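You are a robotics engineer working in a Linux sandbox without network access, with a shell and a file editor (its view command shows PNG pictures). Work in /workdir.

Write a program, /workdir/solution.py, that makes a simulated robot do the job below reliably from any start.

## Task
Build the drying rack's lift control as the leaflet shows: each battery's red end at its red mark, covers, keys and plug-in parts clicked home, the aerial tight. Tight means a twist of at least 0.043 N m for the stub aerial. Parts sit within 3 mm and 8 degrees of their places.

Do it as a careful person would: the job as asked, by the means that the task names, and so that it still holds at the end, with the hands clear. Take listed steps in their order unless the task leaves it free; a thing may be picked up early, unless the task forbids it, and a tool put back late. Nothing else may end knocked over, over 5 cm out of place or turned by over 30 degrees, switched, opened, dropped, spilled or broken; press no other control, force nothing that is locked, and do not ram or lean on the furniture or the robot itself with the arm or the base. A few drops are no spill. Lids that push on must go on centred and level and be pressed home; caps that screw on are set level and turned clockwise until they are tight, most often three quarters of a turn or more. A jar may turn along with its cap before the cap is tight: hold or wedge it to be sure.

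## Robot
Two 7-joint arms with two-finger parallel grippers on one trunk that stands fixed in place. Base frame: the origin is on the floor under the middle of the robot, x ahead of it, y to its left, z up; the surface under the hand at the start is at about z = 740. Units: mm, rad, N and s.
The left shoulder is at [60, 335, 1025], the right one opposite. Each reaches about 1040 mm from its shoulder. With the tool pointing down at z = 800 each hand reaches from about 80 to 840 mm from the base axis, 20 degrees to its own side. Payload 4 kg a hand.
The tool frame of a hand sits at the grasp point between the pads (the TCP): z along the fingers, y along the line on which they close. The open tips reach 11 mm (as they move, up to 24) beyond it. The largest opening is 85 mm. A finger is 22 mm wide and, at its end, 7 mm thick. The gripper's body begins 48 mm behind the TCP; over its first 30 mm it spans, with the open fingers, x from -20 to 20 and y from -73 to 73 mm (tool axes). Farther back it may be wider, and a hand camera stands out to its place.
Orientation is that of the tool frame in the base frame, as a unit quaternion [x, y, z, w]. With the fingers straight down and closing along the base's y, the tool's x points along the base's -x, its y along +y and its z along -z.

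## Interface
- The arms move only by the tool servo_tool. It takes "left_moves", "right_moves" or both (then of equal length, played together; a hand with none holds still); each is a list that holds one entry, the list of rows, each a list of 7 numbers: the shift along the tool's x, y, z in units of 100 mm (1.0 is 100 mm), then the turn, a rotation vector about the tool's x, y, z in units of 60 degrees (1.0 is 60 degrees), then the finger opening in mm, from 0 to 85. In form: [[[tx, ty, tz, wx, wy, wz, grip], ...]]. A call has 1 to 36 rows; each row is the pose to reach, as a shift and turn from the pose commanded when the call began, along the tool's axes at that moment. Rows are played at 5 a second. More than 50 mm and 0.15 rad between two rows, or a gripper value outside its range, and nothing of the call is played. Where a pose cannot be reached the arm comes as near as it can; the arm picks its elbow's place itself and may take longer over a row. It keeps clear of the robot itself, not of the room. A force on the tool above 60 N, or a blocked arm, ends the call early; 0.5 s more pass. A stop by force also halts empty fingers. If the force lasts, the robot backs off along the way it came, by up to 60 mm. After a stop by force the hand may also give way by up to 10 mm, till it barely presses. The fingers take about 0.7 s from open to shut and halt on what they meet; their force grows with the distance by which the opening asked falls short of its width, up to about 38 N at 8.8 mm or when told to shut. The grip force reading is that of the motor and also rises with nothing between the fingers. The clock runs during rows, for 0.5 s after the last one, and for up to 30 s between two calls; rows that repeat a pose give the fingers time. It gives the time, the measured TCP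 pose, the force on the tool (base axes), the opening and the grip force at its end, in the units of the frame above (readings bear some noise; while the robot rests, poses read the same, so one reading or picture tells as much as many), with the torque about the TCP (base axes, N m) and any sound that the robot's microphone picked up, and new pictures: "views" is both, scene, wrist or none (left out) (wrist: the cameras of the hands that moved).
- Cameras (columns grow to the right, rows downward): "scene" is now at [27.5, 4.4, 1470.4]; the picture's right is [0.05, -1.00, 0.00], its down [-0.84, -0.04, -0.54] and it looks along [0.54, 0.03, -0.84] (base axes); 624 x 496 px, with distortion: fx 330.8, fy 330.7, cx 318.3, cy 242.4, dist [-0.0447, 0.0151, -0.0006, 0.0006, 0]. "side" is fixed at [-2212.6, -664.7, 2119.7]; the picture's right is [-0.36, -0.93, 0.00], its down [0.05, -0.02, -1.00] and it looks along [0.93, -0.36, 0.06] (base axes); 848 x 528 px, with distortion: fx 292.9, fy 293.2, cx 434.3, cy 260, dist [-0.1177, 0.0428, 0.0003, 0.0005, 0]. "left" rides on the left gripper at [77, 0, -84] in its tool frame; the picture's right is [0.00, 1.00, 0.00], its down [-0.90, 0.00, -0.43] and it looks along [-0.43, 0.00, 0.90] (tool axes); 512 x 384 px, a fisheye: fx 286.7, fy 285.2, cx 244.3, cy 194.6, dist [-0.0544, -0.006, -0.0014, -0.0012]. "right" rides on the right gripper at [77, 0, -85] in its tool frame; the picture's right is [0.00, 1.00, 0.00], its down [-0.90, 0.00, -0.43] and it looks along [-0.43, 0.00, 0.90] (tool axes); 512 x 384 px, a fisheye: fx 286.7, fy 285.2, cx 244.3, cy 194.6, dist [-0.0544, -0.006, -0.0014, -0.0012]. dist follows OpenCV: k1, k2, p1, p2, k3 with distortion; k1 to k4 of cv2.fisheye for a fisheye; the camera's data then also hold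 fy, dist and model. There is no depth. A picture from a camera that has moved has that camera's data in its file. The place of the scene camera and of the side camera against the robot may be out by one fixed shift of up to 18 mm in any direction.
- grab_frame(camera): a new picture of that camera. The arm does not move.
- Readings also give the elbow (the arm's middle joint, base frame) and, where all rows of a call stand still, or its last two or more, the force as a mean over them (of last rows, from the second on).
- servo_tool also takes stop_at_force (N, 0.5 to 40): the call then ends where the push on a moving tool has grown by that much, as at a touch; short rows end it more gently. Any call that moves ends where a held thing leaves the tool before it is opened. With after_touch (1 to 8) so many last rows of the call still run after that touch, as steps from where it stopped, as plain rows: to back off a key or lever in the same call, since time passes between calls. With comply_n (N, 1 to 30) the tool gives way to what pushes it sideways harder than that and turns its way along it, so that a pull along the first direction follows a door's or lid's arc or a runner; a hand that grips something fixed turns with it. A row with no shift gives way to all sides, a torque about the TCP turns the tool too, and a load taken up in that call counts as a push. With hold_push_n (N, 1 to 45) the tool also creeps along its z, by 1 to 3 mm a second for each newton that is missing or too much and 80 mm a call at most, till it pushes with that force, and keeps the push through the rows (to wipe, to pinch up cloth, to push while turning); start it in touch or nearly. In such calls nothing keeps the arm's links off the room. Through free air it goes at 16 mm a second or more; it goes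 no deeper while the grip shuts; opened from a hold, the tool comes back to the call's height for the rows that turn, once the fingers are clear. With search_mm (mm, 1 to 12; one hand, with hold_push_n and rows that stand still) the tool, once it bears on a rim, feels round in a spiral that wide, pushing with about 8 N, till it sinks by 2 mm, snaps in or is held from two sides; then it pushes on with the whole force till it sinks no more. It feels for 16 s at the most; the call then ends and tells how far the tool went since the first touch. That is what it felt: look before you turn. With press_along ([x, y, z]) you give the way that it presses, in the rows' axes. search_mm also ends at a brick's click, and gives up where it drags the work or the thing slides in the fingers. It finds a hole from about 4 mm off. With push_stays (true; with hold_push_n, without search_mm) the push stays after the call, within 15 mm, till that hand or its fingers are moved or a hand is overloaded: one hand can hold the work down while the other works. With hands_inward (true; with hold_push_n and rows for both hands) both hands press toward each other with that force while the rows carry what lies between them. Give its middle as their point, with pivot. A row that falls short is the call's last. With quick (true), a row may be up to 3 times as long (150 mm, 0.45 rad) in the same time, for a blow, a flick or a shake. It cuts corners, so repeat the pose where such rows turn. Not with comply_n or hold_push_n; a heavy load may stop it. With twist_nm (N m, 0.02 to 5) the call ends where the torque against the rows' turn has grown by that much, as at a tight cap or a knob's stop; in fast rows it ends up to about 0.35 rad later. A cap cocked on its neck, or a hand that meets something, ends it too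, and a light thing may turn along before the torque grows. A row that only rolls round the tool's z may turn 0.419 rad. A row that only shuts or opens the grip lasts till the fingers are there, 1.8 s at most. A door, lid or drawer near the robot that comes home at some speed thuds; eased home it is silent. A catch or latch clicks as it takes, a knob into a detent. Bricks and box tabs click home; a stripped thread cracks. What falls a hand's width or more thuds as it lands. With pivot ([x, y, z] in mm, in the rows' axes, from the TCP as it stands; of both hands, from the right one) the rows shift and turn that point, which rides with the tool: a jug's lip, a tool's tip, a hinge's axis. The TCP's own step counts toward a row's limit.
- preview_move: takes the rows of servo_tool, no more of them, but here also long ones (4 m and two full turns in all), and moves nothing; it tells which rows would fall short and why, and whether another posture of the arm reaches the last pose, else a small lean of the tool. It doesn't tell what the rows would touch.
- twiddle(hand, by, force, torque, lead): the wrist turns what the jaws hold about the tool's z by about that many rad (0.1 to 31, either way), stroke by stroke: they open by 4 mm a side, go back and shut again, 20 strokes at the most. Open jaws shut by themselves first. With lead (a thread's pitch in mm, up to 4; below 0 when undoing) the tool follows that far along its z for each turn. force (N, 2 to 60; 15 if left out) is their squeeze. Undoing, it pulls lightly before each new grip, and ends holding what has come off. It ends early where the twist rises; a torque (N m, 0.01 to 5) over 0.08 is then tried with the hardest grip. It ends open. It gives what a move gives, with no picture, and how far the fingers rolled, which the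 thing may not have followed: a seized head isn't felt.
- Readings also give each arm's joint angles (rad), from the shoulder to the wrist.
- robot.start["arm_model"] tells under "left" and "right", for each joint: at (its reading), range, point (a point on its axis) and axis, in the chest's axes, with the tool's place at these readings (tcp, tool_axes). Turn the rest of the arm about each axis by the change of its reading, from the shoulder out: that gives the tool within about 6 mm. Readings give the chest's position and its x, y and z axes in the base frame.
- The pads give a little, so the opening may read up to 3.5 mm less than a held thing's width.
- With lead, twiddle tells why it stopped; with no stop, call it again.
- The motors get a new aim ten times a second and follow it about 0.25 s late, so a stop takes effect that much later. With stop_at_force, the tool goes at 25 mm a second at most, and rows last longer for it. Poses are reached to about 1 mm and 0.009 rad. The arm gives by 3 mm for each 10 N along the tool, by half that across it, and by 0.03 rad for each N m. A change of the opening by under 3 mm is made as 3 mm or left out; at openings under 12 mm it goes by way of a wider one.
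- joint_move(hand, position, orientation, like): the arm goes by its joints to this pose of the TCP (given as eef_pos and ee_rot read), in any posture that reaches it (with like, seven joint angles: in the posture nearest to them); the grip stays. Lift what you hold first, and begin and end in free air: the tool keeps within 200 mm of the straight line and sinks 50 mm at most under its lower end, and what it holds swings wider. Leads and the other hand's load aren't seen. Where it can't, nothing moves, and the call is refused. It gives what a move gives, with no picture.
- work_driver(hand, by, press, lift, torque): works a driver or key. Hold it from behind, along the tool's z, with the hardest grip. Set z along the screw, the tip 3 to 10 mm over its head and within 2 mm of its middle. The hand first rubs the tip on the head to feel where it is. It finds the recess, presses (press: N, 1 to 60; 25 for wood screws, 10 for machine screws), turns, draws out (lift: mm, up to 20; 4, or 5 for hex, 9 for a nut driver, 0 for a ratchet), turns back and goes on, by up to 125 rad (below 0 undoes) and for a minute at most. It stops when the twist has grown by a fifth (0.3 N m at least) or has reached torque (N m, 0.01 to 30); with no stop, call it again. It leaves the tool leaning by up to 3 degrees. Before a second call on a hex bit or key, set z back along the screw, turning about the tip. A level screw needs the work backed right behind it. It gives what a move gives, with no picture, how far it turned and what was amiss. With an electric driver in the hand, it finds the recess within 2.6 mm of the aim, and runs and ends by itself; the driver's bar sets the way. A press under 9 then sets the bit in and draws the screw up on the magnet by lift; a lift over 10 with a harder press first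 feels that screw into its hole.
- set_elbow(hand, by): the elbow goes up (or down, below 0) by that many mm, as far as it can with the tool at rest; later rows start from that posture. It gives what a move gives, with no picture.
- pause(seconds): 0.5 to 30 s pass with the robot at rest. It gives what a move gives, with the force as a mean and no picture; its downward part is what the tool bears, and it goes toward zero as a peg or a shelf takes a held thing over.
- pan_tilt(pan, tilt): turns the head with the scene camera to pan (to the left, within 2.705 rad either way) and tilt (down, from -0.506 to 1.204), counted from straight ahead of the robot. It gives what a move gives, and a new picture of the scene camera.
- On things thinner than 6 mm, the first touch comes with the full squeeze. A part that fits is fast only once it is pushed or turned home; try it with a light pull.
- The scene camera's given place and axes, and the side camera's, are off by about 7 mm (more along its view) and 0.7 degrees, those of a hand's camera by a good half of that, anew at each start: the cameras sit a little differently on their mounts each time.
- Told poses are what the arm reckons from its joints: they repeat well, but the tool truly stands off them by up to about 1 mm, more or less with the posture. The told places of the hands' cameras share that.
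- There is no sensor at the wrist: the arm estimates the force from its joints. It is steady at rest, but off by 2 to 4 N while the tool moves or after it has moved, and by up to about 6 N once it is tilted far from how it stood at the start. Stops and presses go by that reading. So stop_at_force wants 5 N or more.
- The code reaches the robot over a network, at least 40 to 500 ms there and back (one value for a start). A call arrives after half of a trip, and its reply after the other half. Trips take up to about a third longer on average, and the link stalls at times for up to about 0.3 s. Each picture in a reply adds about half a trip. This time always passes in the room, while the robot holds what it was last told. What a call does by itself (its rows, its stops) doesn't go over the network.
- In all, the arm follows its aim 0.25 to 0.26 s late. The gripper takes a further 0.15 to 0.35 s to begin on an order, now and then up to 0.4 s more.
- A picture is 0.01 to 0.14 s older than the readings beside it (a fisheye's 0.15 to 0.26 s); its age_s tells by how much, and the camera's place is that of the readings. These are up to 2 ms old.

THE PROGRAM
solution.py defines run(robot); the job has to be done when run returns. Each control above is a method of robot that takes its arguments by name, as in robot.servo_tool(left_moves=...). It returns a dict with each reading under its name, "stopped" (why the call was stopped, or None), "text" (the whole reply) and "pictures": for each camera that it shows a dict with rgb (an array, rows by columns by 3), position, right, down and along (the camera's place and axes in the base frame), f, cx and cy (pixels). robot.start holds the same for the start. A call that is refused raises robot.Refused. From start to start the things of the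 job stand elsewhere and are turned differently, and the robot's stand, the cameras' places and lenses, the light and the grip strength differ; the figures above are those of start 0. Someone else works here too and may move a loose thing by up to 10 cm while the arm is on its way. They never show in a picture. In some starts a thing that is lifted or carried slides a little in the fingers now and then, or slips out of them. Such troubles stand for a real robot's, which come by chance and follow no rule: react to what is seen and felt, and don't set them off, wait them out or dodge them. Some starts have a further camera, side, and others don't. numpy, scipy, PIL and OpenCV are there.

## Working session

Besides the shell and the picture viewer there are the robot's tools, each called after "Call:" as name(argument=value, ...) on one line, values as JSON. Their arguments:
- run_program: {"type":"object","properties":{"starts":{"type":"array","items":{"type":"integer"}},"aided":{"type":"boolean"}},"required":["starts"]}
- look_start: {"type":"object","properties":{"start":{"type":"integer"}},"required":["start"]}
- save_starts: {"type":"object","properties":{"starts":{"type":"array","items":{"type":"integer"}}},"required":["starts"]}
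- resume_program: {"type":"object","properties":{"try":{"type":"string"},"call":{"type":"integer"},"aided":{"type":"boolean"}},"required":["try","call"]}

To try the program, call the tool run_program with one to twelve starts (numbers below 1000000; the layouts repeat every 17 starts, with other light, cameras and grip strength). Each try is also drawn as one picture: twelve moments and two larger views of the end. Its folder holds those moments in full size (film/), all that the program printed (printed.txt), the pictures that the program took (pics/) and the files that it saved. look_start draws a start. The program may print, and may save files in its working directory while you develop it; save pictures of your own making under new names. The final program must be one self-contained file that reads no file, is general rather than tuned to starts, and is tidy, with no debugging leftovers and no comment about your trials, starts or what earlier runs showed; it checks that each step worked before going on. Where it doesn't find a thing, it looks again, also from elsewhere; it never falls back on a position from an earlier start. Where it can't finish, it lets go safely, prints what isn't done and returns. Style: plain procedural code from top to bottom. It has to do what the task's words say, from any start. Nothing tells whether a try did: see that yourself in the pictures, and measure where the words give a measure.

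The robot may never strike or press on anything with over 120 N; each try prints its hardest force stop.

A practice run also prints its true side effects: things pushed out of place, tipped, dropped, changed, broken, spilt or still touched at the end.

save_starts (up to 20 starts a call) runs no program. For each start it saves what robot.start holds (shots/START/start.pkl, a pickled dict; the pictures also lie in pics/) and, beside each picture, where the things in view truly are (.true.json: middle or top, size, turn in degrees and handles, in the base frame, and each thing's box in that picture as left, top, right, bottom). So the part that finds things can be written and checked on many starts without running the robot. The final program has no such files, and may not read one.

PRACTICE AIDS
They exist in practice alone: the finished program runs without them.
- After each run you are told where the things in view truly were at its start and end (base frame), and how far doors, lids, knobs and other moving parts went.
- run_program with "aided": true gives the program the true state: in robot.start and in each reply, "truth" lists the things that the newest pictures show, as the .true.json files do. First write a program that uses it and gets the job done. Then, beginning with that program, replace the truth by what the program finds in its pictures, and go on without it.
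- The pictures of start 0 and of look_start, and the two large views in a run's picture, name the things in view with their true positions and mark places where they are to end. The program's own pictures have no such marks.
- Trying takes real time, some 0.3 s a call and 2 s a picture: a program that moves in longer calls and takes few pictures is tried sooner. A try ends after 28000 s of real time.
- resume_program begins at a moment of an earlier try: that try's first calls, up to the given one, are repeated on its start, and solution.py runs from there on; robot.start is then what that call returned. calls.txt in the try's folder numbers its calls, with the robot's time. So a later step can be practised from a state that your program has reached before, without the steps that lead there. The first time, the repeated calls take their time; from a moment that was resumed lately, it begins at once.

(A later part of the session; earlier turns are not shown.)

```bash
cd /workdir; sed -n 8,24p runs/014_start0/log.txt | cut -c1-200; sed -n 54,66p runs/014_start0/log.txt | cut -c1-200; sed -n 76,81p runs/014_start0/log.txt | cut -c1-200;  sed -n 96,108p runs/014_start0/log.txt | cut -c1-200; echo; cat runs/020_start0/printed.txt | cut -c1-330 | head -24; grep twidd runs/020_start0/log.txt | head -3 | cut -c1-600
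```

```text
relocate battery [ 0.08  0.22 -0.28  1.15  0.   -0.  ] 0.63349956
  #7 servo l 2  [371.2, 179.4, 790.6] F [1.8, 0.9, 1.0] g 25.7 el [251, 230, 1386] q7 0.853
  #8 servo l 6 {'stop_at_force': 12} [371.2, 179.6, 768.3] F [-0.1, 2.5, -1.3] g 25.7 el [271, 222, 1373] q7 0.859
  #9 servo l 6  [371.0, 179.7, 768.1] F [-0.2, 2.4, -1.1] g 13.9 el [271, 222, 1373] q7 0.859
  #10 servo l 4  [371.4, 179.4, 799.1] F [-0.2, -0.1, -1.5] g 13.9 el [244, 234, 1391] q7 0.843
  #11 servo l 12  [533.0, 98.7, 804.8] F [-1.4, 0.5, -1.0] g 13.9 el [313, 177, 1324] q7 0.595
  #12 grab_frame {'camera': 'left'}
hold battery [-0.16  0.36  0.15 -0.    1.03  0.33] [0.22 0.36 0.15] 0.55979496
relocate shell [-0.15  0.89 -0.17 -0.   -0.01  0.83] 0.5315715
  #13 servo l 4  [533.1, 99.0, 785.1] F [0.2, 0.8, -1.1] g 13.9 el [322, 169, 1312] q7 0.578
  #14 servo l 12 {'stop_at_force': 8} [533.9, 98.8, 780.2] F [1.3, 0.6, 1.0] g 13.9 el [325, 168, 1309] q7 0.578 stopped in row 9 (left hand): the force on the tool changed by as much as was asked; th
engage battery [0. 0.] [ 0.71 -0.15  4.05] False
  #15 servo l 18 {'stop_at_force': 25} [534.2, 98.6, 776.1] F [-1.8, 1.4, 2.2] g 13.9 el [327, 168, 1307] q7 0.576 stopped in row 11 (left hand): the force on the tool changed by as much as was asked;
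press 25 [ 1.01 -0.35 -0.05] False
  #16 servo l 4  [533.3, 99.2, 776.2] F [1.4, -0.1, 0.0] g 18.7 el [326, 168, 1308] q7 0.571
  #17 servo l 4  [533.2, 98.8, 816.1] F [-1.3, -0.2, -0.1] g 18.7 el [310, 177, 1327] q7 0.557
battery ('left', True, np.float64(14.2), array([498.16, 147.85, 769.98]), np.float64(-132.0), array([ 7.43, -6.69,  0.  ]), array([552.28, 114.53, 754.82,  39.94,  83.42, -39.95])) 0.0
hold board [ 0.27  0.63 -0.01 -0.1  -0.82  0.08] [-0.01  0.67 -0.01] 0.639002
relocate shell [-0.18 -2.07  0.2  -0.    0.    1.02] 0.61885977
  #40 servo l 4  [603.8, 29.1, 779.8] F [-0.1, 0.1, 0.3] g 49.2 el [389, 198, 1252] q7 0.229
  #41 servo l 12 {'stop_at_force': 8} [604.9, 29.2, 771.0] F [-1.5, 0.1, 0.4] g 49.2 el [392, 196, 1246] q7 0.227 stopped in row 12 (left hand): the force on the tool changed by as much as was asked; 
engage board [0. 0.] [ 0.57  0.16 -0.32] False
  #42 servo l 18 {'stop_at_force': 25} [605.1, 28.7, 771.0] F [-0.3, 1.0, 0.5] g 49.2 el [392, 196, 1246] q7 0.229 stopped in row 9 (left hand): the force on the tool changed by as much as was asked; 
press 25 [ 0.77 -0.34 -0.32] False
  #43 servo l 4  [603.8, 29.7, 770.0] F [-0.2, 0.1, -0.8] g 54.0 el [392, 196, 1246] q7 0.227
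  #44 servo l 4  [604.0, 29.1, 810.8] F [-0.2, 0.3, -0.4] g 54.0 el [380, 202, 1266] q7 0.234
buzzer ('left', True, np.float64(3.2), array([385.  , -53.  , 766.92]), np.float64(156.99999999999997), array([ 0., -0.,  0.]), array([627.09,  20.45, 753.04,   0.  ,   0.  ,  10.11])) 0.1
  #45 servo l 14  [384.3, -52.1, 811.0] F [1.9, 0.9, -1.1] g 25.9 el [258, 134, 1340] q7 -0.539
  #46 grab_frame {'camera': 'left'}
relocate buzzer [ 0.57 -0.   -0.    0.    0.   -0.03] 0.61967146
  #54 servo l 12 {'stop_at_force': 8} [627.5, 21.3, 781.0] F [0.2, 1.1, 1.7] g 13.9 el [389, 172, 1234] q7 -0.197 stopped in row 12 (left hand): the force on the tool changed by as much as was asked; 
engage buzzer [0. 0.] [ 0.52 -0.08  1.34] False
  #55 servo l 15 {'stop_at_force': 18} [626.7, 20.7, 779.6] F [1.5, 0.6, 1.4] g 13.9 el [389, 172, 1234] q7 -0.197 heard: snap stopped in row 9 (left hand): the force on the tool changed by as much as
press 18 [-0.28 -0.68 -0.06] True
  #56 servo l 4  [626.7, 21.9, 779.5] F [0.4, 0.9, 0.4] g 18.7 el [389, 172, 1235] q7 -0.204
  #57 servo l 4  [626.6, 22.0, 819.2] F [-2.5, -1.2, -1.5] g 18.7 el [379, 177, 1252] q7 -0.202
  #68 servo r 4  [613.8, 35.4, 791.5] F [0.0, -1.3, 2.8] g 13.9 el [422, -190, 1187] q7 -1.251
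  #69 servo r 12 {'stop_at_force': 8} [614.4, 36.0, 785.5] F [0.6, -0.9, 1.1] g 13.9 el [424, -190, 1183] q7 -1.244 stopped in row 10 (right hand): the force on the tool changed by as much as was aske
engage radio [0. 0.] [0.44 0.33 3.05] False
  #70 servo r 15 {'stop_at_force': 18} [615.3, 36.4, 783.8] F [-0.2, -0.8, 4.2] g 13.9 el [424, -188, 1181] q7 -1.25 stopped in row 10 (right hand): the force on the tool changed by as much as was ask
press 18 [1.34 0.73 1.35] False
  #71 servo r 21 {'stop_at_force': 30} [615.9, 35.9, 783.6] F [-1.3, -0.5, 4.7] g 13.9 el [424, -188, 1182] q7 -1.246 stopped in row 13 (right hand): the force on the tool changed by as much as was as
press 30 [1.94 0.23 1.15] False
  #72 servo r 26 {'stop_at_force': 40} [617.3, 36.4, 782.6] F [-1.6, -0.7, 5.8] g 13.9 el [424, -189, 1182] q7 -1.239 stopped in row 17 (right hand): the force on the tool changed by as much as was as
press 40 [3.34 0.73 0.15] False
NO CLICK radio
  #73 servo r 4  [617.2, 36.3, 782.7] F [0.0, 0.2, 0.7] g 18.5 el [424, -189, 1183] q7 -1.239
  #74 servo r 4  [618.0, 36.4, 821.2] F [0.9, -0.2, -1.1] g 18.5 el [417, -191, 1199] q7 -1.26
cover ('right', True, np.float64(9.9), array([ 742.14, -137.21,  766.25]), np.float64(75.0), array([ 9.66, -2.59,  0.  ]), array([539.61, 106.12, 750.12,  -0.02,   0.  , 129.43])) 0.1

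   start [594.0, 73.0, 792.0] 171.0 0 plate [612.0, 36.0, 759.0] -47.0 rel 218.0
0.02 0 z 811.1 turned 32.7 ['the left upper arm leant on something, up to 25 N', 'fingers rolled: 0.384', 'strokes: 2', 'stopped: the twist at the wrist rose to the torque asked for']
   0 [592.0, 67.0, 792.0] 144.0 0 plate [609.0, 29.0, 759.0] -48.0 rel 192.0
0.03 0 z 798.3 turned 4.3 ['fingers rolled: 0.035', 'strokes: 2', 'stopped: the twist at the wrist rose to the torque asked for']
   1 [592.0, 67.0, 792.0] 138.0 0 plate [610.0, 29.0, 759.0] -48.0 rel 186.0
0.043 0 z 799.1 turned 4.7 ['fingers rolled: 0.035', 'strokes: 2', 'stopped: the twist at the wrist rose to the torque asked for']
   2 [592.0, 67.0, 792.0] 131.0 0 plate [610.0, 29.0, 759.0] -48.0 rel 179.0
0.06 0 z 799.2 turned 5.6 ['fingers rolled: 0.035', 'strokes: 2', 'stopped: the twist at the wrist rose to the torque asked for']
   3 [593.0, 67.0, 792.0] 125.0 0 plate [610.0, 29.0, 759.0] -48.0 rel 173.0
0.075 0 z 798.9 turned 7.4 ['fingers rolled: 0.035', 'strokes: 2', 'stopped: the twist at the wrist rose to the torque asked for']
   4 [593.0, 68.0, 792.0] 116.0 0 plate [606.0, 28.0, 759.0] -55.0 rel 171.0
pre [592.8  68.4 801.8] off [0.3 0.4 3.8] F [-0.9, 1.5, 4.7] M [-0.11, 0.12, -0.07] g 18.5 37.7 []
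0.1 5 z 801.8 turned 8.5 ['fingers rolled: 0.035', 'strokes: 2', 'stopped: the twist at the wrist rose to the torque asked for']
   5 [592.0, 67.0, 792.0] 105.0 0 plate [597.0, 25.0, 759.0] -65.0 rel 170.0
pre [592.1  67.3 801.6] off [0.6 0.3 3.6] F [-1.3, 0.8, 7.6] M [0.06, 0.27, 0.04] g 18.5 38.1 []
0.14 5 z 802.1 turned 8.6 ['fingers rolled: 0.035', 'strokes: 2', 'stopped: the twist at the wrist rose to the torque asked for']
   6 [590.0, 66.0, 792.0] 96.0 0 plate [588.0, 24.0, 759.0] -74.0 rel 170.0
pre [589.4  66.  802.9] off [-0.1  0.   5.5] F [-2.4, 0.9, 9.7] M [0.15, 0.12, 0.05] g 18.0 38.1 []
0.2 8 z 803.1 turned 6.0 ['fingers rolled: 0.035', 'strokes: 2', 'stopped: the twist at the wrist rose to the torque asked for']
   7 [588.0, 64.0, 792.0] 94.0 0 plate [584.0, 22.0, 759.0] -76.0 rel 170.0
pre [588.   63.8 804.9] off [ 0.5 -0.2  8.3] F [-3.1, 2.3, 11.7] M [-0.03, 0.23, 0.04] g 18.0 37.9 []
0.3 12 z 804.9 turned 17.4 ['fingers rolled: 0.297', 'strokes: 1']
   8 [588.0, 63.0, 792.0] 92.0 0 plate [584.0, 21.0, 759.0] -77.0 rel 169.0
pre [588.   62.2 810.5] off [ 0.5 -0.8 15.5] F [-6.8, 3.2, 23.0] M [0.14, 0.11, -0.02] g 10.1 37.6 []
  #4 twidd l  {'hand': 'left', 'by': 1.5, 'force': 25, 'torque': 0.02, 'lead': 1.0} [593.3, 69.5, 811.1] F [0.2, -1.3, -1.0] g 16.3 el [446, 348, 1191] q7 1.438 the left upper arm leant on something, up to 25 N fingers rolled: 0.384 strokes: 2 stopped: the twist at the wrist rose to the torque asked for
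  #8 twidd l  {'hand': 'left', 'by': 0.5, 'force': 25, 'torque': 0.03, 'lead': 1.0} [591.6, 66.8, 798.3] F [0.5, 0.9, -1.1] g 28.1 el [444, 330, 1197] q7 0.988 fingers rolled: 0.035 strokes: 2 stopped: the twist at the wrist rose to the torque asked for
  #12 twidd l  {'hand': 'left', 'by': 0.5, 'force': 25, 'torque': 0.043, 'lead': 1.0} [591.6, 66.7, 799.1] F [-0.2, 0.4, 0.5] g 27.6 el [442, 328, 1201] q7 1.004 fingers rolled: 0.035 strokes: 2 stopped: the twist at the wrist rose to the torque asked for
```

```bash
cd /workdir; cat runs/018_start0/printed.txt | cut -c1-300 | head -30; cat runs/015_start0/printed.txt | cut -c1-300 | head -20;  cat runs/016_start0/printed.txt | cut -c1-300 | head -20; cat runs/017_start0/printed.txt | cut -c1-300 | head -20
```

```text
start [([594.0, 73.0, 792.0], 171.0, 0, {'foot_top_z': [768.0, 816.0]})] [([589.0, 61.0, 748.0], -48.0)]
0 [594.5  75.1 800.6] off [0. 0. 0.] F [1.2, 0.8, -0.8] M [-0.11, 0.19, 0.01] g 27.1 0.0 ['fingers rolled: 0.559', 'strokes: 2', 'stopped: the']
   q7 1.566 474.7 ['head pan, tilt: [0.054, 1.002]', 'fingers rolled: 0.559', 'strokes: 2', 'stopped: the twist at the wrist rose to the torque asked for']
0 [([595.0, 74.0, 792.0], 129.0, 0, {'foot_top_z': [768.0, 816.0]})] [([589.0, 61.0, 748.0], -48.0)]
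1 [594.3  75.5 800.8] off [0. 0. 0.] F [-0.3, 0.5, 0.6] M [-0.06, 0.07, -0.03] g 28.3 0.0 ['fingers rolled: 0.035', 'strokes: 2', 'stopped: the']
   q7 1.63 487.0 ['head pan, tilt: [0.054, 1.002]', 'fingers rolled: 0.035', 'strokes: 2', 'stopped: the twist at the wrist rose to the torque asked for']
1 [([595.0, 73.0, 792.0], 123.0, 0, {'foot_top_z': [768.0, 816.0]})] [([588.0, 61.0, 748.0], -49.0)]
2 [593.7  74.6 800.7] off [0. 0. 0.] F [-0.1, 0.0, 0.3] M [-0.02, 0.09, 0.06] g 28.3 0.1 ['fingers rolled: 0.052', 'strokes: 2', 'stopped: the']
   q7 1.705 499.4 ['head pan, tilt: [0.054, 1.002]', 'fingers rolled: 0.052', 'strokes: 2', 'stopped: the twist at the wrist rose to the torque asked for']
2 [([595.0, 73.0, 792.0], 117.0, 0, {'foot_top_z': [768.0, 816.0]})] [([587.0, 62.0, 748.0], -55.0)]
3 [593.6  74.7 800.8] off [0. 0. 0.] F [0.1, 0.0, 0.2] M [-0.05, 0.03, 0.06] g 28.1 0.1 ['fingers rolled: 0.035', 'strokes: 2', 'stopped: the']
   q7 1.796 511.4 ['head pan, tilt: [0.054, 1.002]', 'fingers rolled: 0.035', 'strokes: 2', 'stopped: the twist at the wrist rose to the torque asked for']
3 [([595.0, 73.0, 792.0], 109.0, 0, {'foot_top_z': [768.0, 816.0]})] [([586.0, 63.0, 748.0], -61.0)]
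4 [593.2  74.3 800.9] off [0. 0. 0.] F [1.2, 1.7, -0.4] M [-0.32, 0.14, 0.04] g 28.1 0.0 ['fingers rolled: 0.035', 'strokes: 2', 'stopped: the']
   q7 1.861 523.7 ['head pan, tilt: [0.054, 1.002]', 'fingers rolled: 0.035', 'strokes: 2', 'stopped: the twist at the wrist rose to the torque asked for']
4 [([594.0, 72.0, 792.0], 104.0, 0, {'foot_top_z': [768.0, 816.0]})] [([583.0, 63.0, 748.0], -68.0)]
pressed [('control back shell', [584.0, 56.0, 748.0], -50.0, 0, [740.0, 757.0]), ('circuit board', [607.0, 29.0, 763.0], -50.0, 0, [750.0, 776.0]), ('radio module', [612.0, 43.0, 760.0], -50.0, 4, [754.0, 765.0])]
free [('control back shell', [584.0, 56.0, 748.0], -50.0, 0, [740.0, 757.0]), ('circuit board', [607.0, 29.0, 763.0], -50.0, 0, [750.0, 776.0]), ('radio module', [612.0, 43.0, 759.0], -50.0, 0, [754.0, 764.0])]
10 [612.4  43.5 787.6] off [0.4 0.5 0. ] F [0.6, 1.2, 1.7] M [-0.27, 0.02, 0.19] g 0.0 28.0 ['stopped in r']
20 [612.6  43.7 787.5] off [0.6 0.7 0. ] F [0.4, 0.4, 2.2] M [-0.24, 0.15, 0.16] g 0.0 27.8 ['stopped in r']
30 [613.5  43.9 787.4] off [1.5 0.9 0. ] F [0.1, 0.0, 3.6] M [-0.2, -0.03, 0.13] g 0.0 27.9 ['stopped in r']
40 [614.2  44.2 786.2] off [2.2 1.2 0. ] F [-1.4, -1.0, 5.0] M [-0.15, 0.03, 0.24] g 0.0 27.6 ['heard: snap', 'stopped in r']
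after [('control back shell', [586.0, 57.0, 748.0], -50.0, 0, [740.0, 757.0]), ('circuit board', [609.0, 30.0, 763.0], -50.0, 0, [750.0, 776.0]), ('radio module', [614.0, 45.0, 758.0], -50.0, 0, [753.0, 763.0])]
start [{'name': 'stub aerial', 'centre': [592.0, 68.0, 795.0], 'size': [19.0, 19.0, 48.0], 'yaw': 120.0, 'tilt': 0, 'foot_top_z': [771.0, 819.0]}] [([585.0, 56.0, 748.0], -50.0), ([608.0, 30.0, 759.0], -50.0)]
 [593.3  68.3 798.5] off [0. 0. 0.] F [1.8, 1.7, 2.9] M [-0.26, 0.23, 0.0] g 18.5 37.6 ['stopped in r']
[0.166, 0.997, -0.616, 1.253, 0.604, 1.058, -0.517]
0 [592.9  67.7 798.1] off [0. 0. 0.] F [-0.9, -2.0, 7.6] M [0.16, 0.39, 0.06] g 18.5 37.8 []
   q7 0.051
1 [592.   67.2 797.9] off [0. 0. 0.] F [-1.4, -1.3, 5.6] M [-0.15, 0.34, 0.04] g 18.5 38.5 []
   q7 0.623
1 [{'name': 'stub aerial', 'centre': [592.0, 68.0, 795.0], 'size': [19.0, 19.0, 48.0], 'yaw': 48.0, 'tilt': 0, 'foot_top_z': [771.0, 819.0]}] [([585.0, 57.0, 748.0], -50.0), ([608.0, 30.0, 759.0], -50.0)]
2 [591.1  67.6 797.8] off [0. 0. 0.] F [-3.7, 1.1, 7.2] M [-0.1, 0.45, 0.13] g 18.5 37.9 []
   q7 1.204
3 [592.5  68.9 797.6] off [0. 0. 0.] F [-3.6, 0.0, 5.3] M [0.14, 0.02, 0.04] g 18.5 37.9 []
   q7 1.792
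3 [{'name': 'stub aerial', 'centre': [595.0, 68.0, 795.0], 'size': [19.0, 19.0, 48.0], 'yaw': -24.0, 'tilt': 0, 'foot_top_z': [771.0, 819.0]}] [([588.0, 57.0, 748.0], -50.0), ([610.0, 30.0, 759.0], -50.0)]
4 [592.9  69.7 797.2] off [0. 0. 0.] F [-1.8, 2.1, 5.5] M [-0.16, 0.19, 0.01] g 18.5 37.6 []
   q7 2.388
start [([592.0, 68.0, 795.0], 120.0, 0, {'foot_top_z': [771.0, 819.0]})] [([585.0, 56.0, 748.0], -50.0)]
0 [592.6  70.9 798. ] off [0. 0. 0.] F [-0.3, -0.6, -0.1] M [-0.03, -0.04, 0.01] g 28.3 0.0 ['fingers rolled: 3.002', 'strokes: 2']
   q7 2.342 336.4 ['head pan, tilt: [0.054, 1.002]', 'fingers rolled: 3.002', 'strokes: 2']
0 [([594.0, 70.0, 795.0], -52.0, 0, {'foot_top_z': [771.0, 819.0]})] [([588.0, 59.0, 748.0], -49.0)]
1 [593.8  71.9 797.9] off [0. 0. 0.] F [-0.8, 0.3, -0.6] M [-0.02, -0.27, 0.09] g 28.3 0.0 ['fingers rolled: 3.002', 'strokes: 3']
   q7 2.257 361.6 ['head pan, tilt: [0.054, 1.002]', 'fingers rolled: 3.002', 'strokes: 3']
1 [([594.0, 71.0, 794.0], 136.0, 0, {'foot_top_z': [770.0, 818.0]})] [([588.0, 59.0, 748.0], -49.0)]
2 [594.3  72.4 798.2] off [0. 0. 0.] F [-0.8, 1.9, 1.1] M [-0.31, -0.12, 0.08] g 28.3 0.1 ['fingers rolled: 3.002', 'strokes: 3']
   q7 2.155 386.0 ['head pan, tilt: [0.054, 1.002]', 'fingers rolled: 3.002', 'strokes: 3']
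2 [([594.0, 71.0, 794.0], -35.0, 0, {'foot_top_z': [770.0, 818.0]})] [([588.0, 59.0, 748.0], -49.0)]
3 [593.5  73.7 798.7] off [0. 0. 0.] F [0.8, -0.2, -0.8] M [0.02, 0.14, -0.02] g 28.3 0.0 ['fingers rolled: 3.002', 'strokes: 3']
   q7 2.059 410.6 ['head pan, tilt: [0.054, 1.002]', 'fingers rolled: 3.002', 'strokes: 3']
3 [([594.0, 73.0, 793.0], 153.0, 0, {'foot_top_z': [769.0, 817.0]})] [([588.0, 60.0, 748.0], -48.0)]
4 [594.9  73.8 799.4] off [0. 0. 0.] F [-0.3, 0.3, -1.5] M [-0.08, -0.04, 0.0] g 28.3 0.0 ['fingers rolled: 3.002', 'strokes: 3']
   q7 1.96 435.2 ['head pan, tilt: [0.054, 1.002]', 'fingers rolled: 3.002', 'strokes: 3']
4 [([595.0, 72.0, 793.0], -17.0, 0, {'foot_top_z': [769.0, 817.0]})] [([589.0, 61.0, 748.0], -48.0)]
5 [594.3  74.3 800.2] off [0. 0. 0.] F [0.7, 0.2, -1.2] M [-0.09, 0.14, -0.05] g 28.1 0.1 ['fingers rolled: 3.002', 'strokes: 2']
   q7 2.773 453.1 ['head pan, tilt: [0.054, 1.002]', 'fingers rolled: 3.002', 'strokes: 2']
5 [([594.0, 73.0, 792.0], 171.0, 0, {'foot_top_z': [768.0, 816.0]})] [([589.0, 61.0, 748.0], -48.0)]
```

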